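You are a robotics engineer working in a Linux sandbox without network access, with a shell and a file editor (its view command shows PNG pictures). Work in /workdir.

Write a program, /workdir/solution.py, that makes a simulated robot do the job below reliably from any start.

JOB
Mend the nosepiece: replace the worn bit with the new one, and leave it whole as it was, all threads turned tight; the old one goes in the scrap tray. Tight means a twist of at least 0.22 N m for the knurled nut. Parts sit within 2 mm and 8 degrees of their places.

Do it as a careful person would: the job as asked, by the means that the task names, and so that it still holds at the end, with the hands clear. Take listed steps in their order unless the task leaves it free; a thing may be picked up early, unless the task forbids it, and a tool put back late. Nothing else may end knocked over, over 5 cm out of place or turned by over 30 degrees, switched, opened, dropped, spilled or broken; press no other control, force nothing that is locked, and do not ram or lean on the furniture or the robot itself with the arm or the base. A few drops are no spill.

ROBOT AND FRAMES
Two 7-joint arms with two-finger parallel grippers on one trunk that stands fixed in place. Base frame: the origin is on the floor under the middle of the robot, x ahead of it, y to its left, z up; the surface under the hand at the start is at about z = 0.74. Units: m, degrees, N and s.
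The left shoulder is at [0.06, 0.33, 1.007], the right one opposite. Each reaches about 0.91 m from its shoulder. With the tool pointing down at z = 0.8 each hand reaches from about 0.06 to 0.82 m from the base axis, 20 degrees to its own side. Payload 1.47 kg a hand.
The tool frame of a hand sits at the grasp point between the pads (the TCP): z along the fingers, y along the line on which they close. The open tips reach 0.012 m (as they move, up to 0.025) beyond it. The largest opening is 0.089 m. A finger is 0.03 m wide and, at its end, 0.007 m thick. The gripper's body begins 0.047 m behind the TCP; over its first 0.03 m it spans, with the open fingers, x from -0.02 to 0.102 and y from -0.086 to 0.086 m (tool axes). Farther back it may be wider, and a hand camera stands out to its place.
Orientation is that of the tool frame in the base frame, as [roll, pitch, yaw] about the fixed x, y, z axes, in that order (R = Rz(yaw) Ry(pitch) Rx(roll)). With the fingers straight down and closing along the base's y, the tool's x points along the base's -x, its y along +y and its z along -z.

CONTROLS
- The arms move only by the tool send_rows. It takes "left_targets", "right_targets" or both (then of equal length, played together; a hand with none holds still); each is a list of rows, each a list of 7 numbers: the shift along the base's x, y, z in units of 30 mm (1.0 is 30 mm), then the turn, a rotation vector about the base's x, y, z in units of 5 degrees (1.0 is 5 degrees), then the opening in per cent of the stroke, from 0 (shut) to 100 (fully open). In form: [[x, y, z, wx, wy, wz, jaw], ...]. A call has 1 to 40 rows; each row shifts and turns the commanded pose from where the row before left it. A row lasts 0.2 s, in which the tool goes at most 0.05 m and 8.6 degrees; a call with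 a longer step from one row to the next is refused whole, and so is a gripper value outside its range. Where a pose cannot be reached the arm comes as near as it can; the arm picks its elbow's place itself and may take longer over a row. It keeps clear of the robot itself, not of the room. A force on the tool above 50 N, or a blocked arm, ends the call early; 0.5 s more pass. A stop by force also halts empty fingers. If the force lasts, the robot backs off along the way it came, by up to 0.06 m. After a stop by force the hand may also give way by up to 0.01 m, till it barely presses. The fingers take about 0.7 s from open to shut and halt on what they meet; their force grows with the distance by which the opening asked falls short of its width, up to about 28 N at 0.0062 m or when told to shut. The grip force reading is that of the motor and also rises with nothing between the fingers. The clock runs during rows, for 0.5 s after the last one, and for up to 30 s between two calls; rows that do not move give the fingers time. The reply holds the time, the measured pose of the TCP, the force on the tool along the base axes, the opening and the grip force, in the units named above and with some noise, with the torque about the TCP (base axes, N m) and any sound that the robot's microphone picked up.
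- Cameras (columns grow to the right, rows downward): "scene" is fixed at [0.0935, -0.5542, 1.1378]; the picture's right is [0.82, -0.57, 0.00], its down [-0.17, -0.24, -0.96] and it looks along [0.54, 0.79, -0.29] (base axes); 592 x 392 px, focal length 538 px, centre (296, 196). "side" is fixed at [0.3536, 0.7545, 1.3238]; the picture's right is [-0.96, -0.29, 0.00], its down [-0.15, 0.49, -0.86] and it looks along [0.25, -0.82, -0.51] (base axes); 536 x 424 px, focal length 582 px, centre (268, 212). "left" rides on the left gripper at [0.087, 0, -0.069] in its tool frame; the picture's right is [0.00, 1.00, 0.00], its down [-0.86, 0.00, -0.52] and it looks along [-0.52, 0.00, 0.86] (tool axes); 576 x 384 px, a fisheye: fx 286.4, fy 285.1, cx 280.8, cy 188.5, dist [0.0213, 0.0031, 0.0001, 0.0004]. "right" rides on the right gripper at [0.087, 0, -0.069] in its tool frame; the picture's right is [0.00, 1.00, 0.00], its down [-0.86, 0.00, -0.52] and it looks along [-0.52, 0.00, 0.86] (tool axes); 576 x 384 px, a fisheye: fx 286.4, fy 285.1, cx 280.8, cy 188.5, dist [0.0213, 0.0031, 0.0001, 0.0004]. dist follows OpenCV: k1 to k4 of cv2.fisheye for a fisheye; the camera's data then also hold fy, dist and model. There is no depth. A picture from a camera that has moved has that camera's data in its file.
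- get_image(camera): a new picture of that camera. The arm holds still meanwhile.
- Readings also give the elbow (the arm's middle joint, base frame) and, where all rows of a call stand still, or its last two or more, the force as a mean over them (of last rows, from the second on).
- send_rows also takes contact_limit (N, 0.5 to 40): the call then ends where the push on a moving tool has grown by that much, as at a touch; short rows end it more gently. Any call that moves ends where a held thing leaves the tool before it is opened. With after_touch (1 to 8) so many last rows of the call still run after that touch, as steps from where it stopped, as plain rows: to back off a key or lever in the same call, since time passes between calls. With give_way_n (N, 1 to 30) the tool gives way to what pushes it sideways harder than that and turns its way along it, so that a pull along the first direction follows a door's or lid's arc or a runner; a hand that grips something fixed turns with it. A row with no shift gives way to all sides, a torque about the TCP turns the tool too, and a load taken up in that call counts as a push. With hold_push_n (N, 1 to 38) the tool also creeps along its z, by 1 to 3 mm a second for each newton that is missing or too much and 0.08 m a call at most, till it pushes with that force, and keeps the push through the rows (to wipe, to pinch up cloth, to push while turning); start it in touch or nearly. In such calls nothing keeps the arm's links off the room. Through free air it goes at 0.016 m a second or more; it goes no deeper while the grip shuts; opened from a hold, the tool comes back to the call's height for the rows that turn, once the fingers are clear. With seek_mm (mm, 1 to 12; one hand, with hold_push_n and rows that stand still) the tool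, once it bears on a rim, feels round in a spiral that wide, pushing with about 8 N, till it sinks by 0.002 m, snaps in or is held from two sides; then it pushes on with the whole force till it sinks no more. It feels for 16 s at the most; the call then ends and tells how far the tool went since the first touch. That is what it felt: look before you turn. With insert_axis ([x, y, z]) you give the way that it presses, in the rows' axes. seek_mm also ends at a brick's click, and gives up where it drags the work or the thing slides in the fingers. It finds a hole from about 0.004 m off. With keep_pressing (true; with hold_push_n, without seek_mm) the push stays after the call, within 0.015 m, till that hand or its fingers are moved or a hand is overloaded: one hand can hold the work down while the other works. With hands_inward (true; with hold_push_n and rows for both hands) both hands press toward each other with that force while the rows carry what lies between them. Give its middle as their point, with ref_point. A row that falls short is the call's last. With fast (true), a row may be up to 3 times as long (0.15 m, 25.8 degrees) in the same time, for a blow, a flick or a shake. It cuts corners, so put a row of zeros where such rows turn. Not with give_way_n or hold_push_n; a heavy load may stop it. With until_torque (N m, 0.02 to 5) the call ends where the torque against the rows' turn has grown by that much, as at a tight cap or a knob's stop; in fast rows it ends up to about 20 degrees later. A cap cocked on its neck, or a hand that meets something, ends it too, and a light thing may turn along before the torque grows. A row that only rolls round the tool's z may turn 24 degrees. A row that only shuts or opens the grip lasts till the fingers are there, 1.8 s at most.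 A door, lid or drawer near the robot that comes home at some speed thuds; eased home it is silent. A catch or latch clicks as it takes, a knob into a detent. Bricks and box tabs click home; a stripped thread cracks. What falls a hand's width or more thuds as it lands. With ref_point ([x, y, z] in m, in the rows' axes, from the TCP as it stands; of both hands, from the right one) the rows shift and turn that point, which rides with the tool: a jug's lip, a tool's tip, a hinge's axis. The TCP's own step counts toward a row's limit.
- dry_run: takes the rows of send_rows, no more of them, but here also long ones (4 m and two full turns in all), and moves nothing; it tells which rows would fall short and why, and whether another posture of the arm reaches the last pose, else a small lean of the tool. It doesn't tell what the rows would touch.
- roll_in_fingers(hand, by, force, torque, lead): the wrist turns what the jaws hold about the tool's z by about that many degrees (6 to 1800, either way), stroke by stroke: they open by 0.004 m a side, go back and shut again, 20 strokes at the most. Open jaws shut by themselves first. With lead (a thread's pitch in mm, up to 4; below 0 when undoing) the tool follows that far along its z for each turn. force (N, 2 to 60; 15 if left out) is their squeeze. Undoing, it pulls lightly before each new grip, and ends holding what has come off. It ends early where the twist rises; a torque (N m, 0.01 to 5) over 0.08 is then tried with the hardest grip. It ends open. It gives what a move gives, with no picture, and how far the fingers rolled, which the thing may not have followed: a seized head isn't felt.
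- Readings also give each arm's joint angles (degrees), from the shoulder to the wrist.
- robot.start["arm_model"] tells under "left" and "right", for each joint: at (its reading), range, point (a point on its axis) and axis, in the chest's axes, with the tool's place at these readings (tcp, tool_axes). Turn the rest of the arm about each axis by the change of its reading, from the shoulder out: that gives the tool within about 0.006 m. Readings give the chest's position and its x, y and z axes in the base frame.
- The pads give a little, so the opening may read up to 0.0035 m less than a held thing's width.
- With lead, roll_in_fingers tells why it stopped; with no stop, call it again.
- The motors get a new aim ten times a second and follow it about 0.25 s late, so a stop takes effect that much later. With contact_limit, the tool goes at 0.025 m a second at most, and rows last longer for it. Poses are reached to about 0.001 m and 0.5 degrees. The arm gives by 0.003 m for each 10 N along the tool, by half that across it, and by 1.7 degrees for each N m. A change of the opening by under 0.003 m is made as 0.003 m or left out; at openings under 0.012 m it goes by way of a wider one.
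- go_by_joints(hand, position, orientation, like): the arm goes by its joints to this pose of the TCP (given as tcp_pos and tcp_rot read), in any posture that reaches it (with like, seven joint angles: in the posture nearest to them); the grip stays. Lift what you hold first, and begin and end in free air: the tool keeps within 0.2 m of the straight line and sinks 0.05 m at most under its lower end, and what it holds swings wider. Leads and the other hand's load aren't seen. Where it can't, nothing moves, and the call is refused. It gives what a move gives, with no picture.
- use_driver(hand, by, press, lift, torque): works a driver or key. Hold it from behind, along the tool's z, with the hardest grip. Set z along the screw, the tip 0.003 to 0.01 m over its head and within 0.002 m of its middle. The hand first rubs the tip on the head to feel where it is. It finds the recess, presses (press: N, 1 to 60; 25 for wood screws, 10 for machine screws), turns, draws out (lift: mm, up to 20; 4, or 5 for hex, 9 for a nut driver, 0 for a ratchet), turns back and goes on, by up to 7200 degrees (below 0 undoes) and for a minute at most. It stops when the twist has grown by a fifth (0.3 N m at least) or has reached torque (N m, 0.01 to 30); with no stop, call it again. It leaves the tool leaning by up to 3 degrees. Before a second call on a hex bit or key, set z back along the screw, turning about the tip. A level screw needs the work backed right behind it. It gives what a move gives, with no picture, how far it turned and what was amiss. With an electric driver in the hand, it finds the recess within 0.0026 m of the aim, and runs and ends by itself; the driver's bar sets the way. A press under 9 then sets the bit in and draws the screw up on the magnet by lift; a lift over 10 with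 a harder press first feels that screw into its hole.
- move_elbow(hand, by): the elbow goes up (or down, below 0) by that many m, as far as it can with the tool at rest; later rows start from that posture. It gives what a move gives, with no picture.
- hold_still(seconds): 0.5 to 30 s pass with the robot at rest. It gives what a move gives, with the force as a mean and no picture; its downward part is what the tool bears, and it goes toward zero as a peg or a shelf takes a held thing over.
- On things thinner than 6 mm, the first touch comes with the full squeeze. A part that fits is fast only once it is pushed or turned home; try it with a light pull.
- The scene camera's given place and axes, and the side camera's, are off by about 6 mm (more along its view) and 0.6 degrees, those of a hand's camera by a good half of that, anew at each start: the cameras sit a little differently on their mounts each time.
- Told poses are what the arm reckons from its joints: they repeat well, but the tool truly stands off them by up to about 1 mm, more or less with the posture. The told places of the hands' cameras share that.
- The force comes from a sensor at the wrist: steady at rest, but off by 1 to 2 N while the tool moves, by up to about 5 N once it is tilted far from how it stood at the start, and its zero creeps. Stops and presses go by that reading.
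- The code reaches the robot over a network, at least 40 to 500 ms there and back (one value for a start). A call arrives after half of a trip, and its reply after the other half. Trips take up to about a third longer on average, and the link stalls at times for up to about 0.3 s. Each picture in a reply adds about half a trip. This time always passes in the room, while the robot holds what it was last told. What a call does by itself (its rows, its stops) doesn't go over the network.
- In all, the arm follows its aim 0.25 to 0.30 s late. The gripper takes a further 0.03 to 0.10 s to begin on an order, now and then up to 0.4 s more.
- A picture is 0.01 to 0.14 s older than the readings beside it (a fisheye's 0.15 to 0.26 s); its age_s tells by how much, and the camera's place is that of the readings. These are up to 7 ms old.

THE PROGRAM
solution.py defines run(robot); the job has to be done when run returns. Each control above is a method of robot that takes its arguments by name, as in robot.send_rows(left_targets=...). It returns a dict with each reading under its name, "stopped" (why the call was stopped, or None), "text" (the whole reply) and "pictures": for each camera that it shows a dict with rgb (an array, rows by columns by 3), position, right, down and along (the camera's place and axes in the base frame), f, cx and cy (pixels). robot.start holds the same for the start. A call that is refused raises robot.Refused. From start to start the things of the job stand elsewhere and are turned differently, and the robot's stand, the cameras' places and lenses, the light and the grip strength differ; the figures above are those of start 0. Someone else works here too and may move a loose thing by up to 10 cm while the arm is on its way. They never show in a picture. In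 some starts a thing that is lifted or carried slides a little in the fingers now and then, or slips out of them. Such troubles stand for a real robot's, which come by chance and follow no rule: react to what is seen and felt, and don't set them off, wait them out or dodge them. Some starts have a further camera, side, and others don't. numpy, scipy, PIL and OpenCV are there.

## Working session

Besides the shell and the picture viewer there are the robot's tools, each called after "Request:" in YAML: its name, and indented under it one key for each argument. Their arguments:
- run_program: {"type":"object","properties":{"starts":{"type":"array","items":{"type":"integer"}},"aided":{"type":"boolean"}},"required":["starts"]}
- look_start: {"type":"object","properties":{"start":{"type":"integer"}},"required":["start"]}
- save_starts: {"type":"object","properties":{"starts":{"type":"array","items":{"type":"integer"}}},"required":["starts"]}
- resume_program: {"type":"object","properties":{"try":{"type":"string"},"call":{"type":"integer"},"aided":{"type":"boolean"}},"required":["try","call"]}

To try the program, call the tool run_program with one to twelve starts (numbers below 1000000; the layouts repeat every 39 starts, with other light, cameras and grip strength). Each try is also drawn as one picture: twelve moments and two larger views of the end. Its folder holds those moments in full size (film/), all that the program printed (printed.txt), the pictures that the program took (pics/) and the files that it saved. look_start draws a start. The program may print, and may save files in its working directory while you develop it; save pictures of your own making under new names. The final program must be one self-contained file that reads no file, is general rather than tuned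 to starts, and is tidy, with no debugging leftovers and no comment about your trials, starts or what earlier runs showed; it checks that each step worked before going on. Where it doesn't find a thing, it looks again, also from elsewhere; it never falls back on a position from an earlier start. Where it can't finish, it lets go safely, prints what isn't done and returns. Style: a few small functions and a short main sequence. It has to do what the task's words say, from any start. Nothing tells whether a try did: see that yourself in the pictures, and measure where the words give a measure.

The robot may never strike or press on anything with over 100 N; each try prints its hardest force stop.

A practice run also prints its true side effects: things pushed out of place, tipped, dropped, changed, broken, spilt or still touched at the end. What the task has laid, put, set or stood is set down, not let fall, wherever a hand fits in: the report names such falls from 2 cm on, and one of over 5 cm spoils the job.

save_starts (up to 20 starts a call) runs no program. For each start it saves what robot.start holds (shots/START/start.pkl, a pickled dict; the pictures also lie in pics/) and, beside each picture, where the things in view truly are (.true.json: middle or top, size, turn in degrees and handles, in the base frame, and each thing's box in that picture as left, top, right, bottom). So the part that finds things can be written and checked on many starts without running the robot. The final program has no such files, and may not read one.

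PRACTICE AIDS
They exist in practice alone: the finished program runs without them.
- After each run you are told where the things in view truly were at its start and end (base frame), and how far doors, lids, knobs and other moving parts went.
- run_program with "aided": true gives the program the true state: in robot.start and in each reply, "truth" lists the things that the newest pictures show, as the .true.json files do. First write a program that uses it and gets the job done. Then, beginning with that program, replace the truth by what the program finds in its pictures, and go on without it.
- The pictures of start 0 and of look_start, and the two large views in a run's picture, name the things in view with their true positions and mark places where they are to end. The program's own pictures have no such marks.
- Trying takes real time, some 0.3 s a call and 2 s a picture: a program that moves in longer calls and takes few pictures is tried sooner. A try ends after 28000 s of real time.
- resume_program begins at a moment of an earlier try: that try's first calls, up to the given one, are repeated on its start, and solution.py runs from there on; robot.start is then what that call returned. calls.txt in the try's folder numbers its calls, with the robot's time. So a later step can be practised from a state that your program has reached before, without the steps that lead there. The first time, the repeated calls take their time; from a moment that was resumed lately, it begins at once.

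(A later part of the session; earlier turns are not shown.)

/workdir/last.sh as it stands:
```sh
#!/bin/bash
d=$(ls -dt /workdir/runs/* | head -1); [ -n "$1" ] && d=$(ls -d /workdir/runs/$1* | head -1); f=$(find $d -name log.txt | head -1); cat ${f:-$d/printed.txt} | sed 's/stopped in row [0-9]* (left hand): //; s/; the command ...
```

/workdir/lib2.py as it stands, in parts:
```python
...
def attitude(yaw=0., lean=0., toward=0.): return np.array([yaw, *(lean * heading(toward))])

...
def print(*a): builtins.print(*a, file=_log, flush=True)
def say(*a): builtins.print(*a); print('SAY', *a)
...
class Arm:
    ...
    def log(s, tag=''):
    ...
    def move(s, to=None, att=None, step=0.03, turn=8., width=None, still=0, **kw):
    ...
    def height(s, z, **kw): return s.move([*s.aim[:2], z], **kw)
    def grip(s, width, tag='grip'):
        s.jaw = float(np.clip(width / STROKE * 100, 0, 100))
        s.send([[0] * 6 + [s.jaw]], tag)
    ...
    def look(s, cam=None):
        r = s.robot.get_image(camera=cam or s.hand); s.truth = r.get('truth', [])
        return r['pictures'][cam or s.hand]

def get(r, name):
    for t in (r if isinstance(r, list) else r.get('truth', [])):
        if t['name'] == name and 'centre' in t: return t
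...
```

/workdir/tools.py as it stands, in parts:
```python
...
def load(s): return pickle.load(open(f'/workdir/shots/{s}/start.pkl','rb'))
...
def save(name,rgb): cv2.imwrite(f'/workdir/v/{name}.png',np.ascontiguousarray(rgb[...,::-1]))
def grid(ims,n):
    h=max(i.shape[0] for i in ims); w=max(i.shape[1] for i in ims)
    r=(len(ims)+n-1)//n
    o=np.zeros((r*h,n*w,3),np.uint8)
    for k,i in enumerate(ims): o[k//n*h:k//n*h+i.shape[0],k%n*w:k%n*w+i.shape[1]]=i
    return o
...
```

```bash
cd /workdir; echo 8; ./last.sh 019_start8 | grep -v TRUTH | awk '/held.*new bit/{f=1} f' | cut -c1-230 | head -60; echo 11; ./last.sh 019_start11 | grep -v TRUTH | awk '/held.*new bit/{f=1} f' | cut -c1-260 | head -40
```

```text
8
199.5 held [0.6433, -0.1194, 0.7995] [142.1  23.5 -18.5] F [-0.6, -0.3, -0.4] Tz 0.05 op 0.0059 26.1 new bit: [  5  -4 -10] tilt 0 yaw -80.0 
201.9  [0.6433, -0.1196, 0.8298] [142.1  23.5 -18.5] F [-0.6, -0.4, -0.9] Tz 0.06 op 0.0059 26.2 new bit: [  5  -3 -10] tilt 0 yaw -80.0 
203.6  [0.6428, -0.1191, 0.9198] [142.1  23.4 -18.4] F [-0.5, -0.2, -1.0] Tz 0.05 op 0.0059 27.3 new bit: [  5  -4 -10] tilt 0 yaw -80.0 
203.6 state [0.6428, -0.1191, 0.9198] [142.1  23.4 -18.4] F [-0.5, -0.2, -1.0] Tz 0.05 op 0.0059 27.3 new bit: [  5  -4 -10] tilt 0 yaw -80.0 
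206.7  [0.6278, 0.0063, 0.9212] [150.3  26.  -15. ] F [-0.4, -0.4, -0.9] Tz 0.05 op 0.0059 26.3 new bit: [  5  -3 -10] tilt 0 yaw -72.0 
206.7 state [0.6278, 0.0063, 0.9212] [150.3  26.  -15. ] F [-0.4, -0.4, -0.9] Tz 0.05 op 0.0059 26.3 new bit: [  5  -3 -10] tilt 0 yaw -72.0 
208.5  [0.6276, 0.0072, 0.8758] [150.3  26.  -15. ] F [-0.6, -0.4, -0.7] Tz 0.05 op 0.0059 26.4 new bit: [  5  -3 -10] tilt 0 yaw -72.0 
208.5 state [0.6276, 0.0072, 0.8758] [150.3  26.  -15. ] F [-0.6, -0.4, -0.7] Tz 0.05 op 0.0059 26.4 new bit: [  5  -3 -10] tilt 0 yaw -72.0 
211.7 insert [0.6281, 0.0078, 0.8558] [150.3  25.9 -15. ] F [-0.8, 0.1, -0.5] Tz 0.06 op 0.0059 26.2 new bit: [  5  -4 -11] tilt 0 yaw -72.0 ["TOUCH's line, as far along as the tool got"]
214.9 seek [0.6275, 0.0082, 0.8473] [150.3  26.2 -15.2] F [-0.6, -0.4, 0.1] Tz 0.08 op 0.0059 25.9 new bit: [  6  -3 -10] tilt 1 yaw -72.0 ['the left tool went since the first touch: [-0.0008, 0.0006, -0.0087]', 'it sank and bears
214.9 state [0.6275, 0.0082, 0.8473] [150.3  26.2 -15.2] F [-0.6, -0.4, 0.1] Tz 0.08 op 0.0059 25.9 new bit: [  6  -3 -10] tilt 1 yaw -72.0 ['the left tool went since the first touch: [-0.0008, 0.0006, -0.0087]', 'it sank and bear
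217.4 grip [0.6281, 0.0089, 0.8474] [150.3  26.2 -15.2] F [-0.5, -0.6, -0.5] Tz 0.07 op 0.03 0.1  
219.2  [0.6276, 0.0094, 0.9488] [150.3  26.2 -15.2] F [-0.5, -0.6, -0.8] Tz 0.07 op 0.03 0.1  
225.3  [0.632, 0.0042, 0.9495] [ 0.  -0.5  0. ] F [-0.2, -0.2, 0.1] Tz -0.01 op 0.03 0.1  
227.6 above return spring [0.6628, 0.1978, 0.9501] [ 0.  -0.5 -0.1] F [-0.4, -0.7, 0.2] Tz 0.0 op 0.0269 0.1  
229.9  [0.6644, 0.1988, 0.8151] [ 0.1 -0.5 -0. ] F [-0.2, -0.1, 0.3] Tz -0.01 op 0.0269 0.1  
232.3  [0.6645, 0.1991, 0.7845] [ 0.1 -0.5 -0. ] F [-0.3, -0.2, 0.1] Tz 0.0 op 0.0269 0.1  
233.7 grip [0.6644, 0.1992, 0.7845] [ 0.1 -0.5 -0. ] F [-0.3, 0.0, 0.4] Tz 0.01 op 0.0121 27.1  
233.7 held [0.6644, 0.1992, 0.7845] [ 0.1 -0.5 -0. ] F [-0.3, 0.0, 0.4] Tz 0.01 op 0.0121 27.1 return spring: [  0   0 -25] tilt 1 yaw -90.0 
236.1  [0.6636, 0.1992, 0.8243] [ 0.1 -0.6 -0. ] F [-0.1, -0.3, 0.0] Tz -0.01 op 0.0121 26.8 return spring: [ -1   0 -25] tilt 1 yaw -90.0 
237.9  [0.6638, 0.1991, 0.9255] [ 0.  -0.5  0. ] F [-0.3, -0.1, 0.1] Tz 0.0 op 0.0121 26.8 return spring: [ -1   0 -25] tilt 1 yaw -90.0 
240.2  [0.6344, 0.0059, 0.9248] [ 0.1 -0.5  0.1] F [-0.1, -0.2, 0.2] Tz -0.01 op 0.0121 27.2 return spring: [  0   0 -26] tilt 0 yaw -90.0 
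240.2 state [0.6344, 0.0059, 0.9248] [ 0.1 -0.5  0.1] F [-0.1, -0.2, 0.2] Tz -0.01 op 0.0121 27.2 return spring: [ -1  -1 -26] tilt 1 yaw -90.0 
247.1 insert [0.6336, 0.0054, 0.8449] [ 0.1 -0.4 -0. ] F [0.4, -0.5, 2.4] Tz 0.0 op 0.0121 27.3 return spring: [ -1   0 -25] tilt 0 yaw -90.0 
247.1 state [0.6336, 0.0054, 0.8449] [ 0.1 -0.4 -0. ] F [0.4, -0.5, 2.4] Tz 0.0 op 0.0121 27.3 return spring: [ -1   0 -25] tilt 0 yaw -90.0 
248.9 grip [0.6337, 0.0053, 0.844] [ 0.  -0.4  0. ] F [-0.1, -0.1, 0.0] Tz 0.0 op 0.0261 0.0  
250.7  [0.6332, 0.0053, 0.9357] [ 0.  -0.4 -0.1] F [-0.4, -0.3, 0.3] Tz 0.0 op 0.0261 0.1  
253.5 above guide tube [0.5887, 0.1945, 0.9357] [ 0.  -0.4 -0.1] F [-0.4, -0.5, -0.1] Tz 0.0 op 0.0347 0.0  
255.5  [0.5892, 0.195, 0.8301] [ 0.1 -0.4 -0. ] F [-0.2, -0.2, 0.4] Tz 0.0 op 0.0347 0.0  
257.8  [0.5881, 0.1946, 0.7994] [ 0.  -0.5  0. ] F [-0.4, -0.3, 0.4] Tz -0.01 op 0.0347 0.1  
259.1 grip [0.588, 0.1946, 0.7996] [ 0.1 -0.4 -0. ] F [-0.2, -0.3, 0.5] Tz 0.0 op 0.0187 27.2  
259.1 held [0.588, 0.1946, 0.7996] [ 0.1 -0.4 -0. ] F [-0.2, -0.3, 0.5] Tz 0.0 op 0.0187 27.2 guide tube: [  0  -1 -25] tilt 0 yaw -90.0 
261.6  [0.589, 0.1943, 0.8392] [ 0.  -0.4  0. ] F [-0.7, -0.4, -0.5] Tz 0.0 op 0.0187 26.1 guide tube: [  0   0 -24] tilt 0 yaw -90.0 
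263.3  [0.5884, 0.1949, 0.9301] [ 0.  -0.5  0. ] F [-0.1, -0.2, -0.9] Tz 0.0 op 0.0187 27.1 guide tube: [  1   0 -24] tilt 0 yaw -90.0 
265.5  [0.6331, 0.005, 0.9307] [ 0.1 -0.4 -0. ] F [0.0, -0.1, -0.4] Tz -0.01 op 0.0187 26.7 guide tube: [  0   0 -25] tilt 0 yaw -90.0 
265.5 state [0.6331, 0.005, 0.9307] [ 0.1 -0.4 -0. ] F [0.0, -0.1, -0.4] Tz -0.01 op 0.0187 26.7 guide tube: [  0  -1 -25] tilt 0 yaw -90.0 
270.9 insert [0.6332, 0.0044, 0.876] [ 0.  -0.4  0. ] F [-0.1, 0.1, 1.3] Tz 0.0 op 0.0187 26.9 guide tube: [  0   0 -24] tilt 0 yaw -90.0 ["TOUCH's line, as far along as the tool got"]
280.8 seek [0.6332, 0.001, 0.8656] [-0.  -0.2  1. ] F [0.1, 0.3, 0.9] Tz -0.01 op 0.0187 27.2 guide tube: [  0   0 -25] tilt 2 yaw -90.0 ['the left tool went since the first touch: [-0.0001, -0.0035, -0.0102]', 'it sank and bears 
282.1 insert [0.6332, 0.001, 0.8656] [-0.  -0.2  1. ] F [0.1, 0.1, 0.2] Tz 0.0 op 0.0187 26.6 guide tube: [  0   0 -25] tilt 2 yaw -90.0 ["TOUCH's line, as far along as the tool got"]
299.6 seek [0.6319, 0.0015, 0.8648] [-0.1  0.   0.7] F [-2.0, 0.0, 5.5] Tz -0.02 op 0.0187 26.9 guide tube: [  0   0 -24] tilt 1 yaw -89.0 ['the left tool went since the first touch: [-0.0015, 0.0005, -0.0008]']
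300.9 insert [0.6321, 0.0017, 0.8648] [0.  0.  0.9] F [-0.4, 0.0, 0.4] Tz 0.0 op 0.0187 27.0 guide tube: [  0   0 -24] tilt 1 yaw -89.0 ["TOUCH's line, as far along as the tool got"]
305.5 seek [0.6337, 0.0045, 0.8587] [-0.  -0.3  0.6] F [-0.6, -0.4, 0.5] Tz 0.0 op 0.0187 26.7 guide tube: [  0   1 -24] tilt 1 yaw -89.0 ['the left tool went since the first touch: [0.0019, 0.002, -0.0061]', 'it sank and bears ag
306.9 insert [0.6337, 0.0045, 0.8588] [-0.  -0.3  0.5] F [-0.1, -0.4, 0.3] Tz 0.0 op 0.0187 25.9 guide tube: [  0   0 -24] tilt 1 yaw -89.0 ["TOUCH's line, as far along as the tool got"]
324.3 seek [0.6329, 0.0039, 0.8578] [ 0.6 -0.3  0.7] F [-0.6, 3.7, 5.9] Tz -0.03 op 0.0187 26.9 guide tube: [  0   0 -23] tilt 1 yaw -86.0 ['the left tool went since the first touch: [-0.0008, -0.0005, -0.0008]']
325.6 insert [0.6329, 0.0036, 0.8579] [-0.1  0.   0.9] F [0.3, 1.3, 0.7] Tz 0.0 op 0.0187 27.1 guide tube: [  0   0 -23] tilt 1 yaw -87.0 ["TOUCH's line, as far along as the tool got"]
343.1 seek [0.6364, 0.0042, 0.8578] [-1.2 -0.9  0.7] F [-6.8, 2.7, 6.3] Tz -0.06 op 0.0183 27.0 guide tube: [ -1   0 -22] tilt 5 yaw -79.0 ['the left tool went since the first touch: [0.0038, 0.0004, -0.0001]']
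SAY GIVE UP Trouble('not seated')
11
176.7 held [0.6705, 0.0044, 0.7991] [152.1  26.4 -14.3] F [-0.1, -0.4, -0.4] Tz 0.02 op 0.0059 27.3 new bit: [ 5 -3 -9] tilt 0 yaw -72.0 
178.5  [0.6704, 0.0047, 0.8295] [152.1  26.3 -14.2] F [-0.3, -0.3, -0.8] Tz 0.02 op 0.0038 15.1 new bit: [ 13  -8 -37] tilt 14 yaw -72.0 
179.9  [0.6704, 0.0046, 0.9193] [152.1  26.3 -14.2] F [-0.1, -0.3, -0.7] Tz 0.01 op 0.0038 25.1 new bit: [ 13  -8 -38] tilt 14 yaw -72.0 
179.9 state [0.6704, 0.0046, 0.9193] [152.1  26.3 -14.2] F [-0.1, -0.3, -0.7] Tz 0.01 op 0.0038 25.1 new bit: [ 13  -8 -37] tilt 14 yaw -72.0 
182.1  [0.627, 0.1565, 0.9207] [162.8  28.9  -9.2] F [-0.2, 0.0, -0.5] Tz 0.0 op 0.0038 25.7 new bit: [ 14  -6 -38] tilt 13 yaw -61.0 
182.1 state [0.627, 0.1565, 0.9207] [162.8  28.9  -9.2] F [-0.2, 0.0, -0.5] Tz 0.0 op 0.0038 25.7 new bit: [ 14  -6 -38] tilt 13 yaw -61.0 
183.3  [0.6273, 0.1568, 0.877] [162.8  28.9  -9.2] F [-0.9, 0.3, 2.1] Tz 0.02 op 0.0038 25.5 new bit: [ 14  -5 -38] tilt 14 yaw -62.0 
183.3 state [0.6273, 0.1568, 0.877] [162.8  28.9  -9.2] F [-0.9, 0.3, 2.1] Tz 0.02 op 0.0038 25.5 new bit: [ 14  -5 -38] tilt 14 yaw -62.0 
184.7 insert [0.6279, 0.1568, 0.8766] [162.7  29.   -9.2] F [0.8, -0.4, 1.0] Tz 0.03 op 0.0038 26.1 new bit: [ 14  -5 -38] tilt 14 yaw -62.0 ["TOUCH's line, as far along as the tool got"]
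201.9 seek [0.6297, 0.1563, 0.8733] [163.9  29.   -8.5] F [-2.9, 1.2, 5.9] Tz 0.02 op 0.0038 25.4 new bit: [ 13  -4 -35] tilt 16 yaw -64.0 ['the left tool went since the first touch: [0.0018, -0.0004, -0.003]']
203.1 insert [0.6295, 0.1563, 0.8735] [163.4  29.   -8.8] F [-1.8, 0.5, 1.7] Tz 0.03 op 0.0038 25.8 new bit: [ 14  -4 -36] tilt 16 yaw -65.0 ["TOUCH's line, as far along as the tool got"]
220.1 seek [0.6309, 0.1555, 0.8722] [162.   28.8  -9.4] F [-1.8, 1.8, 5.7] Tz 0.01 op 0.0038 25.2 new bit: [ 12  -5 -34] tilt 17 yaw -65.0 ['the left tool went since the first touch: [0.0016, -0.0007, -0.0015]']
221.3 insert [0.631, 0.1554, 0.8722] [162.7  29.2  -8.9] F [-0.8, 0.8, 2.0] Tz 0.03 op 0.0038 25.2 new bit: [ 12  -4 -34] tilt 17 yaw -65.0 ["TOUCH's line, as far along as the tool got"]
238.6 seek [0.6326, 0.1564, 0.8709] [163.1  29.1  -9. ] F [0.4, -0.9, 4.7] Tz 0.02 op 0.0038 25.5 new bit: [ 11  -4 -33] tilt 18 yaw -65.0 ['the left tool went since the first touch: [0.0011, 0.0009, -0.0013]']
239.6 insert [0.6318, 0.1567, 0.8712] [163.1  28.9  -9.2] F [0.1, -1.1, 1.1] Tz 0.02 op 0.0038 25.3 new bit: [ 12  -5 -32] tilt 17 yaw -65.0 ["TOUCH's line, as far along as the tool got"]
256.9 seek [0.6336, 0.1571, 0.8698] [163.4  29.1  -9.2] F [-2.4, -0.5, 7.0] Tz -0.01 op 0.0038 25.7 new bit: [ 11  -5 -32] tilt 19 yaw -61.0 ['the left tool went since the first touch: [0.0017, 0.0, -0.0017]']
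258.0 insert [0.6338, 0.1571, 0.8701] [163.   28.6  -9.4] F [-1.2, -1.1, 2.0] Tz 0.03 op 0.0038 26.0 new bit: [ 11  -5 -32] tilt 19 yaw -61.0 ["TOUCH's line, as far along as the tool got"]
275.1 seek [0.6352, 0.1565, 0.8689] [161.5  28.7  -9.9] F [-2.2, -1.5, 4.8] Tz 0.02 op 0.0038 25.8 new bit: [ 11  -5 -31] tilt 21 yaw -59.0 ['the left tool went since the first touch: [0.0018, -0.0006, -0.001]']
SAY GIVE UP Trouble('not seated')
```

```bash
cd /workdir; for s in 4 9 12; do echo == $s; ./last.sh 019_start$s | grep -v TRUTH | grep -B4 "left the tool" | cut -c1-220; done; python - <<'EOF'
import re,glob
for d in sorted(glob.glob('/workdir/runs/019*')):
    f=glob.glob(d+'/**/log.txt',recursive=True)[0]
    cur=None;out=[]
    for l in open(f):
        m=re.search(r'(jaw head|knurled nut|guide tube|return spring|worn bit|new bit): \[\s*(-?\d+)\s+(-?\d+)\s+(-?\d+)\] tilt (\d+)',l)
        if not m: continue
        v=tuple(map(int,m.groups()[1:]))
        if ' held ' in l: cur=v; continue
        if cur and m.group(1)!='worn bit' and (abs(v[2]-cur[2])>2 or v[3]>cur[3]+2):
            out.append((l.split()[0],m.group(1),cur,v)); cur=v
    print(d[-8:],out)
EOF
```

```text
== 4
81.2 undo [0.6333, 0.0549, 0.8381] [180.2  -0.2   0.1] F [1.5, 1.1, -0.2] Tz 0.0 op 0.036 28.1  
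83.1 pull [0.6327, 0.0544, 0.8483] [180.   -0.2   0. ] F [0.5, -0.3, -0.4] Tz 0.01 op 0.036 27.7  
83.1 held [0.6327, 0.0544, 0.8483] [180.   -0.2   0. ] F [0.5, -0.3, -0.4] Tz 0.01 op 0.036 27.7 knurled nut: [ -1   0 -18] tilt 0 yaw 91.0 
85.8  [0.6328, 0.0541, 0.9251] [179.9  -0.2   0. ] F [-0.2, 0.2, -1.0] Tz 0.01 op 0.036 27.1 knurled nut: [ -1   0 -18] tilt 0 yaw 91.0 
91.1 carry [0.5869, 0.3024, 0.9249] [-0.5 -0.  -0.2] F [-0.2, -0.1, 0.1] Tz 0.02 op 0.0 18.3 knurled nut: [   9  -19 -168] tilt 0 yaw -49.0 ['heard: thud', 'the held thing left the tool']
== 9
86.3 grip [0.6328, 0.1054, 0.8388] [-0.1 -0.1 -0.2] F [-0.1, 0.2, 0.1] Tz 0.01 op 0.0359 28.1  
89.4 undo [0.6328, 0.1052, 0.8395] [180.   -0.2   0. ] F [0.4, 0.1, -0.7] Tz 0.01 op 0.0359 27.8  
91.2 pull [0.6327, 0.1048, 0.8491] [179.8  -0.2   0. ] F [0.2, 0.1, -0.5] Tz 0.0 op 0.0359 28.2  
91.2 held [0.6327, 0.1048, 0.8491] [179.8  -0.2   0. ] F [0.2, 0.1, -0.5] Tz 0.0 op 0.0359 28.2 knurled nut: [ -1   0 -20] tilt 0 yaw 90.0 
93.8  [0.6336, 0.1052, 0.9115] [179.8  -0.1   0. ] F [-0.1, -0.1, 0.3] Tz 0.01 op 0.0 22.2 knurled nut: [ -1   0 -94] tilt 0 yaw 84.0 ['the held thing left the tool']
--
144.2  [0.6322, 0.1052, 0.8449] [-0.1 -0.  -0. ] F [-0.3, 0.3, 0.2] Tz 0.02 op 0.0281 0.0  
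146.3 grip [0.6322, 0.1039, 0.8451] [-0.1 -0.  -0. ] F [0.1, 0.5, 0.2] Tz 0.01 op 0.0118 27.9  
146.3 held [0.6322, 0.1039, 0.8451] [-0.1 -0.  -0. ] F [0.1, 0.5, 0.2] Tz 0.01 op 0.0118 27.9 return spring: [  1   0 -25] tilt 0 yaw -90.0 
149.7  [0.632, 0.1045, 0.9301] [-0.1 -0.  -0. ] F [0.0, 0.3, -0.1] Tz 0.01 op 0.0118 28.1 return spring: [  1  -1 -26] tilt 0 yaw -90.0 
151.9 carry [0.663, 0.2999, 0.9297] [ 0.  -0.2 -0.3] F [-0.2, 0.2, 0.0] Tz 0.0 op 0.0 21.0 return spring: [  -1  -20 -171] tilt 0 yaw -104.0 ['heard: thud', 'the held thing left the tool']
== 12
79.0 grip [0.6827, 0.1043, 0.8386] [ 0.  -0.1  0. ] F [-2.4, -1.4, 0.3] Tz 0.03 op 0.036 27.8  
82.0 undo [0.6828, 0.1049, 0.839] [180.1  -0.3  -0.2] F [-0.1, -0.6, 0.3] Tz 0.0 op 0.036 28.2  
83.9 pull [0.6824, 0.1052, 0.8501] [180.   -0.3  -0.3] F [-0.2, -0.1, -0.2] Tz 0.0 op 0.036 27.3  
83.9 held [0.6824, 0.1052, 0.8501] [180.   -0.3  -0.3] F [-0.2, -0.1, -0.2] Tz 0.0 op 0.036 27.3 knurled nut: [  1   0 -20] tilt 0 yaw 90.0 
86.0  [0.683, 0.1052, 0.9079] [179.9  -0.2  -0.3] F [-0.1, -0.1, 0.5] Tz 0.0 op 0.0 21.9 knurled nut: [  0   0 -90] tilt 0 yaw 89.0 ['the held thing left the tool']
--
251.5  [0.6383, 0.3536, 0.778] [ 0.   0.3 -0. ] F [0.0, -0.1, -0.1] Tz 0.01 op 0.0519 0.0  
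252.5 grip [0.6383, 0.3535, 0.778] [ 0.   0.3 -0. ] F [0.0, -0.1, 0.0] Tz 0.01 op 0.0357 27.8  
252.5 held [0.6383, 0.3535, 0.778] [ 0.   0.3 -0. ] F [0.0, -0.1, 0.0] Tz 0.01 op 0.0357 27.8 knurled nut: [  1   2 -21] tilt 0 yaw -99.0 
254.5  [0.6375, 0.3541, 0.8186] [0.1 0.3 0. ] F [0.0, -0.5, -0.6] Tz 0.0 op 0.0357 27.9 knurled nut: [  1   1 -21] tilt 0 yaw -99.0 
255.8  [0.6377, 0.3527, 0.9121] [-0.   0.3 -0.1] F [-0.2, -0.1, -0.2] Tz 0.0 op 0.0 22.7 knurled nut: [   1   -6 -155] tilt 0 yaw -111.0 ['the held thing left the tool']
_start10 []
_start11 [('178.5', 'new bit', (5, -3, -9, 0), (13, -8, -37, 14)), ('220.1', 'new bit', (13, -8, -37, 14), (12, -5, -34, 17)), ('275.1', 'new bit', (12, -5, -34, 17), (11, -5, -31, 21))]
_start12 []
_start13 []
9_start4 []
9_start5 []
9_start6 []
9_start7 []
9_start8 [('124.3', 'guide tube', (0, 0, -16, 0), (0, 0, -24, 0)), ('343.1', 'guide tube', (0, 1, -24, 1), (-1, 0, -22, 5))]
9_start9 []
```

```bash
cd /workdir; cat lib2.py > solution.py; cat >> solution.py <<'EOF'
import pickle
def run(robot):
    L = Arm(robot, 'left'); Rr = Arm(robot, 'right'); out = []
    A = np.array(get(robot.start, 'guide tube')['centre'][:2])
    def shot(tag):
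        p = L.look(); out.append(dict(tag=tag, pic=p, pos=L.pos, rot=L.r['left_tcp_rot'], truth=L.truth))
    Rr.move([0.30, -0.45, 1.10])
    L.move([0.47, 0.10, 1.02], attitude(0), still=1); shot('over')
    for yaw in (0, 90, 180):
        L.move([*A, 0.94], attitude(yaw), turn=20, still=1); shot(f'cal{yaw}')
    for d, yaw, z in (((-0.03, -0.02), 270, 0.95), ((0.0, 0.1), 120, 0.95), ((-0.04, -0.08), 0, 0.95)):
        L.move([*(A + d), z], attitude(yaw), turn=20, still=1); shot(f'x{yaw}')
    L.move([*A, 0.94], attitude(0)); L.grip(0)
    L.move([*A, 0.905], contact_limit=2.5, step=0.002); say('top', L.pos); L.height(0.94)
    L.move([*A, 0.905], contact_limit=2.5, step=0.002); say('top', L.pos); L.height(0.94)
    pickle.dump(dict(A=A, shots=out, start=robot.start['truth']), open('data.pkl', 'wb'))
    say({k: (v if k != 'rgb' else 0) for k, v in out[0]['pic'].items()} if A[1] < 0.01 else '')
EOF
```

```text
(no output)
```

Request:
run_program:
  starts: [1,4,10,14,15,16,17,18]
  aided: true

```text
start 1: the program ran to its end; ended at 37 s after 21 calls; force stops 0; side effects: none; picture: runs/020_start1/film.png
truly, at the start (base frame, m): new bit middle [0.671, -0.155, 0.789], turned -91.0 degrees; guide tube middle [0.633, 0.005, 0.835], turned -90.0 degrees; knurled nut middle [0.633, 0.005, 0.814], turned -90.0 degrees; jaw head middle [0.641, 0.005, 0.872], turned -90.0 degrees; scrap tray top [0.543, -0.195, 0.744], turned -90.0 degrees; scrap tray middle [0.543, -0.195, 0.754], turned -90.0 degrees; kitting board middle [0.633, 0.195, 0.748], turned -90.0 degrees; kitting board middle [0.67, -0.18, 0.749], turned -91.0 degrees
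truly, at the end (base frame, m): new bit middle [0.671, -0.155, 0.789], turned -91.0 degrees; guide tube middle [0.633, 0.005, 0.835], turned -90.0 degrees; knurled nut middle [0.633, 0.005, 0.814], turned -90.0 degrees; jaw head middle [0.641, 0.005, 0.872], turned -90.0 degrees; scrap tray top [0.543, -0.195, 0.744], turned -90.0 degrees; leaflet middle [0.839, -0.003, 0.873], turned -89.0 degrees; kitting board middle [0.67, -0.18, 0.749], turned -91.0 degrees; kitting board middle [0.633, 0.195, 0.748], turned -90.0 degrees; scrap tray middle [0.543, -0.195, 0.754], turned -90.0 degrees
top [0.6338 0.0042 0.9173]
top [0.6334 0.0038 0.9174]
{'position': array([0.384 , 0.1004, 1.0887]), 'right': array([-1.5e-03,  1.0e+00,  8.0e-04]), 'down': array([0.8558, 0.0009, 0.5174]), 'along': array([ 0.5174,  0.0015, -0.8558]), 'f': 286.4, 'cx': 280.8, 'cy': 188.5, 'fy': 285.1, 'dist': array([0.0213, 0.0031, 0.0001, 0.0004]), 'model': 'fisheye', 'age_s': 0.205, 'rgb': 0}

start 4: the program ran to its end; ended at 35 s after 21 calls; force stops 0; side effects: none; picture: runs/020_start4/film.png
truly, at the start (base frame, m): new bit middle [0.666, -0.096, 0.789], turned -66.0 degrees; guide tube middle [0.633, 0.055, 0.835], turned -90.0 degrees; knurled nut middle [0.633, 0.055, 0.814], turned -90.0 degrees; jaw head middle [0.641, 0.055, 0.872], turned -90.0 degrees; scrap tray top [0.543, -0.145, 0.744], turned -90.0 degrees; scrap tray middle [0.543, -0.145, 0.754], turned -90.0 degrees; kitting board middle [0.676, -0.119, 0.749], turned -66.0 degrees; kitting board middle [0.633, 0.245, 0.748], turned -90.0 degrees
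truly, at the end (base frame, m): new bit middle [0.666, -0.096, 0.789], turned -66.0 degrees; guide tube middle [0.633, 0.055, 0.835], turned -90.0 degrees; knurled nut middle [0.633, 0.055, 0.814], turned -90.0 degrees; jaw head middle [0.641, 0.055, 0.872], turned -90.0 degrees; scrap tray top [0.543, -0.145, 0.744], turned -90.0 degrees; kitting board middle [0.676, -0.119, 0.749], turned -66.0 degrees; kitting board middle [0.633, 0.245, 0.748], turned -90.0 degrees; leaflet middle [0.887, -0.036, 0.873], turned -98.0 degrees; scrap tray middle [0.543, -0.145, 0.754], turned -90.0 degrees
top [0.6329 0.0547 0.9173]
top [0.6328 0.0546 0.9173]

start 10: the program ran to its end; ended at 44 s after 21 calls; force stops 0; side effects: none; picture: runs/020_start10/film.png
truly, at the start (base frame, m): new bit middle [0.72, 0.086, 0.789], turned -68.0 degrees; guide tube middle [0.683, 0.205, 0.835], turned -90.0 degrees; knurled nut middle [0.683, 0.205, 0.814], turned -90.0 degrees; jaw head middle [0.691, 0.205, 0.872], turned -90.0 degrees; scrap tray top [0.593, 0.005, 0.744], turned -90.0 degrees; scrap tray middle [0.593, 0.005, 0.754], turned -90.0 degrees
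truly, at the end (base frame, m): new bit middle [0.72, 0.086, 0.789], turned -68.0 degrees; guide tube middle [0.683, 0.205, 0.835], turned -90.0 degrees; knurled nut middle [0.683, 0.205, 0.814], turned -90.0 degrees; jaw head middle [0.691, 0.205, 0.871], turned -90.0 degrees; scrap tray top [0.593, 0.005, 0.744], turned -90.0 degrees; kitting board middle [0.729, 0.063, 0.749], turned -68.0 degrees; kitting board middle [0.683, 0.395, 0.748], turned -90.0 degrees; leaflet middle [0.937, 0.154, 0.873], turned -90.0 degrees; scrap tray middle [0.593, 0.005, 0.754], turned -90.0 degrees
top [0.6824 0.2048 0.9181]
top [0.6825 0.2045 0.918 ]

start 14: the program ran to its end; ended at 33 s after 21 calls; force stops 0; side effects: none; picture: runs/020_start14/film.png
truly, at the start (base frame, m): new bit middle [0.657, -0.139, 0.789], turned -81.0 degrees; guide tube middle [0.633, 0.005, 0.835], turned -90.0 degrees; knurled nut middle [0.633, 0.005, 0.814], turned -90.0 degrees; jaw head middle [0.641, 0.005, 0.872], turned -90.0 degrees; scrap tray top [0.543, -0.195, 0.744], turned -90.0 degrees; kitting board middle [0.633, 0.195, 0.748], turned -90.0 degrees; scrap tray middle [0.543, -0.195, 0.754], turned -90.0 degrees; kitting board middle [0.661, -0.163, 0.749], turned -81.0 degrees
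truly, at the end (base frame, m): new bit middle [0.657, -0.139, 0.789], turned -81.0 degrees; guide tube middle [0.633, 0.005, 0.835], turned -90.0 degrees; knurled nut middle [0.633, 0.005, 0.814], turned -90.0 degrees; jaw head middle [0.641, 0.005, 0.871], turned -90.0 degrees; scrap tray top [0.543, -0.195, 0.744], turned -90.0 degrees; leaflet middle [0.842, 0.021, 0.873], turned -86.0 degrees; kitting board middle [0.661, -0.163, 0.749], turned -81.0 degrees; kitting board middle [0.633, 0.195, 0.748], turned -90.0 degrees; scrap tray middle [0.543, -0.195, 0.754], turned -90.0 degrees
top [0.633  0.0047 0.9178]
top [0.633  0.0049 0.9177]
{'position': array([0.3826, 0.0995, 1.0889]), 'right': array([-4.e-04,  1.e+00, -5.e-04]), 'down': array([8.561e-01, 5.000e-04, 5.169e-01]), 'along': array([ 5.169e-01, -2.000e-04, -8.561e-01]), 'f': 286.4, 'cx': 280.8, 'cy': 188.5, 'fy': 285.1, 'dist': array([0.0213, 0.0031, 0.0001, 0.0004]), 'model': 'fisheye', 'age_s': 0.219, 'rgb': 0}

start 15: the program ran to its end; ended at 40 s after 21 calls; force stops 0; side effects: none; picture: runs/020_start15/film.png
truly, at the start (base frame, m): new bit middle [0.677, -0.106, 0.789], turned -100.0 degrees; guide tube middle [0.633, 0.055, 0.835], turned -90.0 degrees; knurled nut middle [0.633, 0.055, 0.814], turned -90.0 degrees; jaw head middle [0.641, 0.055, 0.872], turned -90.0 degrees; scrap tray top [0.543, -0.145, 0.744], turned -90.0 degrees; scrap tray middle [0.543, -0.145, 0.754], turned -90.0 degrees; kitting board middle [0.673, -0.13, 0.749], turned -100.0 degrees
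truly, at the end (base frame, m): new bit middle [0.677, -0.106, 0.789], turned -100.0 degrees; guide tube middle [0.633, 0.055, 0.835], turned -90.0 degrees; knurled nut middle [0.633, 0.055, 0.814], turned -90.0 degrees; jaw head middle [0.641, 0.055, 0.872], turned -90.0 degrees; scrap tray top [0.543, -0.145, 0.744], turned -90.0 degrees; leaflet middle [0.852, -0.015, 0.873], turned -97.0 degrees; kitting board middle [0.633, 0.245, 0.748], turned -90.0 degrees; kitting board middle [0.673, -0.13, 0.749], turned -100.0 degrees; scrap tray middle [0.543, -0.145, 0.754], turned -90.0 degrees
top [0.6332 0.055  0.9173]
top [0.6333 0.0552 0.9174]

start 16: the program ran to its end; ended at 39 s after 21 calls; force stops 0; side effects: none; picture: runs/020_start16/film.png
truly, at the start (base frame, m): new bit middle [0.676, -0.078, 0.789], turned -95.0 degrees; guide tube middle [0.633, 0.055, 0.835], turned -90.0 degrees; knurled nut middle [0.633, 0.055, 0.814], turned -90.0 degrees; jaw head middle [0.641, 0.055, 0.872], turned -90.0 degrees; scrap tray top [0.543, -0.145, 0.744], turned -90.0 degrees; scrap tray middle [0.543, -0.145, 0.754], turned -90.0 degrees; kitting board middle [0.674, -0.103, 0.749], turned -95.0 degrees; kitting board middle [0.633, 0.245, 0.748], turned -90.0 degrees
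truly, at the end (base frame, m): new bit middle [0.676, -0.078, 0.789], turned -95.0 degrees; guide tube middle [0.633, 0.055, 0.835], turned -90.0 degrees; knurled nut middle [0.633, 0.055, 0.814], turned -90.0 degrees; jaw head middle [0.641, 0.055, 0.871], turned -90.0 degrees; scrap tray top [0.543, -0.145, 0.744], turned -90.0 degrees; kitting board middle [0.674, -0.103, 0.749], turned -95.0 degrees; leaflet middle [0.874, 0.043, 0.873], turned -98.0 degrees; kitting board middle [0.633, 0.245, 0.748], turned -90.0 degrees; scrap tray middle [0.543, -0.145, 0.754], turned -90.0 degrees
top [0.6329 0.0545 0.9171]
top [0.6326 0.0546 0.9171]

start 17: the program ran to its end; ended at 36 s after 21 calls; force stops 0; side effects: none; picture: runs/020_start17/film.png
truly, at the start (base frame, m): new bit middle [0.653, -0.102, 0.789], turned -76.0 degrees; guide tube middle [0.633, 0.055, 0.835], turned -90.0 degrees; knurled nut middle [0.633, 0.055, 0.814], turned -90.0 degrees; jaw head middle [0.641, 0.055, 0.872], turned -90.0 degrees; scrap tray top [0.543, -0.145, 0.744], turned -90.0 degrees; scrap tray middle [0.543, -0.145, 0.754], turned -90.0 degrees
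truly, at the end (base frame, m): new bit middle [0.653, -0.102, 0.789], turned -76.0 degrees; guide tube middle [0.633, 0.055, 0.835], turned -90.0 degrees; knurled nut middle [0.633, 0.055, 0.814], turned -90.0 degrees; jaw head middle [0.641, 0.055, 0.871], turned -90.0 degrees; scrap tray top [0.543, -0.145, 0.744], turned -90.0 degrees; leaflet middle [0.84, 0.154, 0.873], turned -86.0 degrees; kitting board middle [0.659, -0.126, 0.749], turned -76.0 degrees; kitting board middle [0.633, 0.245, 0.748], turned -90.0 degrees; scrap tray middle [0.543, -0.145, 0.754], turned -90.0 degrees
top [0.6332 0.0552 0.9174]
top [0.6328 0.055  0.9174]

start 18: the program ran to its end; ended at 34 s after 21 calls; force stops 0; side effects: none; picture: runs/020_start18/film.png
truly, at the start (base frame, m): new bit middle [0.746, -0.026, 0.789], turned -94.0 degrees; guide tube middle [0.633, 0.055, 0.835], turned -90.0 degrees; knurled nut middle [0.633, 0.055, 0.814], turned -90.0 degrees; jaw head middle [0.641, 0.055, 0.872], turned -90.0 degrees; scrap tray top [0.543, -0.145, 0.744], turned -90.0 degrees; scrap tray middle [0.543, -0.145, 0.754], turned -90.0 degrees; kitting board middle [0.633, 0.245, 0.748], turned -90.0 degrees
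truly, at the end (base frame, m): new bit middle [0.746, -0.026, 0.789], turned -94.0 degrees; guide tube middle [0.633, 0.055, 0.835], turned -90.0 degrees; knurled nut middle [0.633, 0.055, 0.814], turned -90.0 degrees; jaw head middle [0.641, 0.055, 0.871], turned -90.0 degrees; scrap tray top [0.543, -0.145, 0.744], turned -90.0 degrees; kitting board middle [0.744, -0.051, 0.749], turned -94.0 degrees; kitting board middle [0.633, 0.245, 0.748], turned -90.0 degrees; leaflet middle [0.905, 0.059, 0.873], turned -86.0 degrees; scrap tray middle [0.543, -0.145, 0.754], turned -90.0 degrees
top [0.6327 0.0546 0.9173]
top [0.6332 0.0545 0.9172]
```

```bash
cd /workdir; ls runs/020_start1/; python - <<'EOF'
from tools import *
ims=[]
for s,ks in ((1,(0,1,2)),(10,(0,3,4)),(18,(0,5,6))):
    D=pickle.load(open(glob.glob(f'runs/020_start{s}/**/data.pkl',recursive=True)[0],'rb'))
    ims+=[D['shots'][k]['pic']['rgb'][::-1,::-1] for k in ks]
save('a',grid(ims,3))
EOF
```

```text
calls.txt
data.pkl
film
film.png
log.txt
pics
printed.txt
solution.py
```

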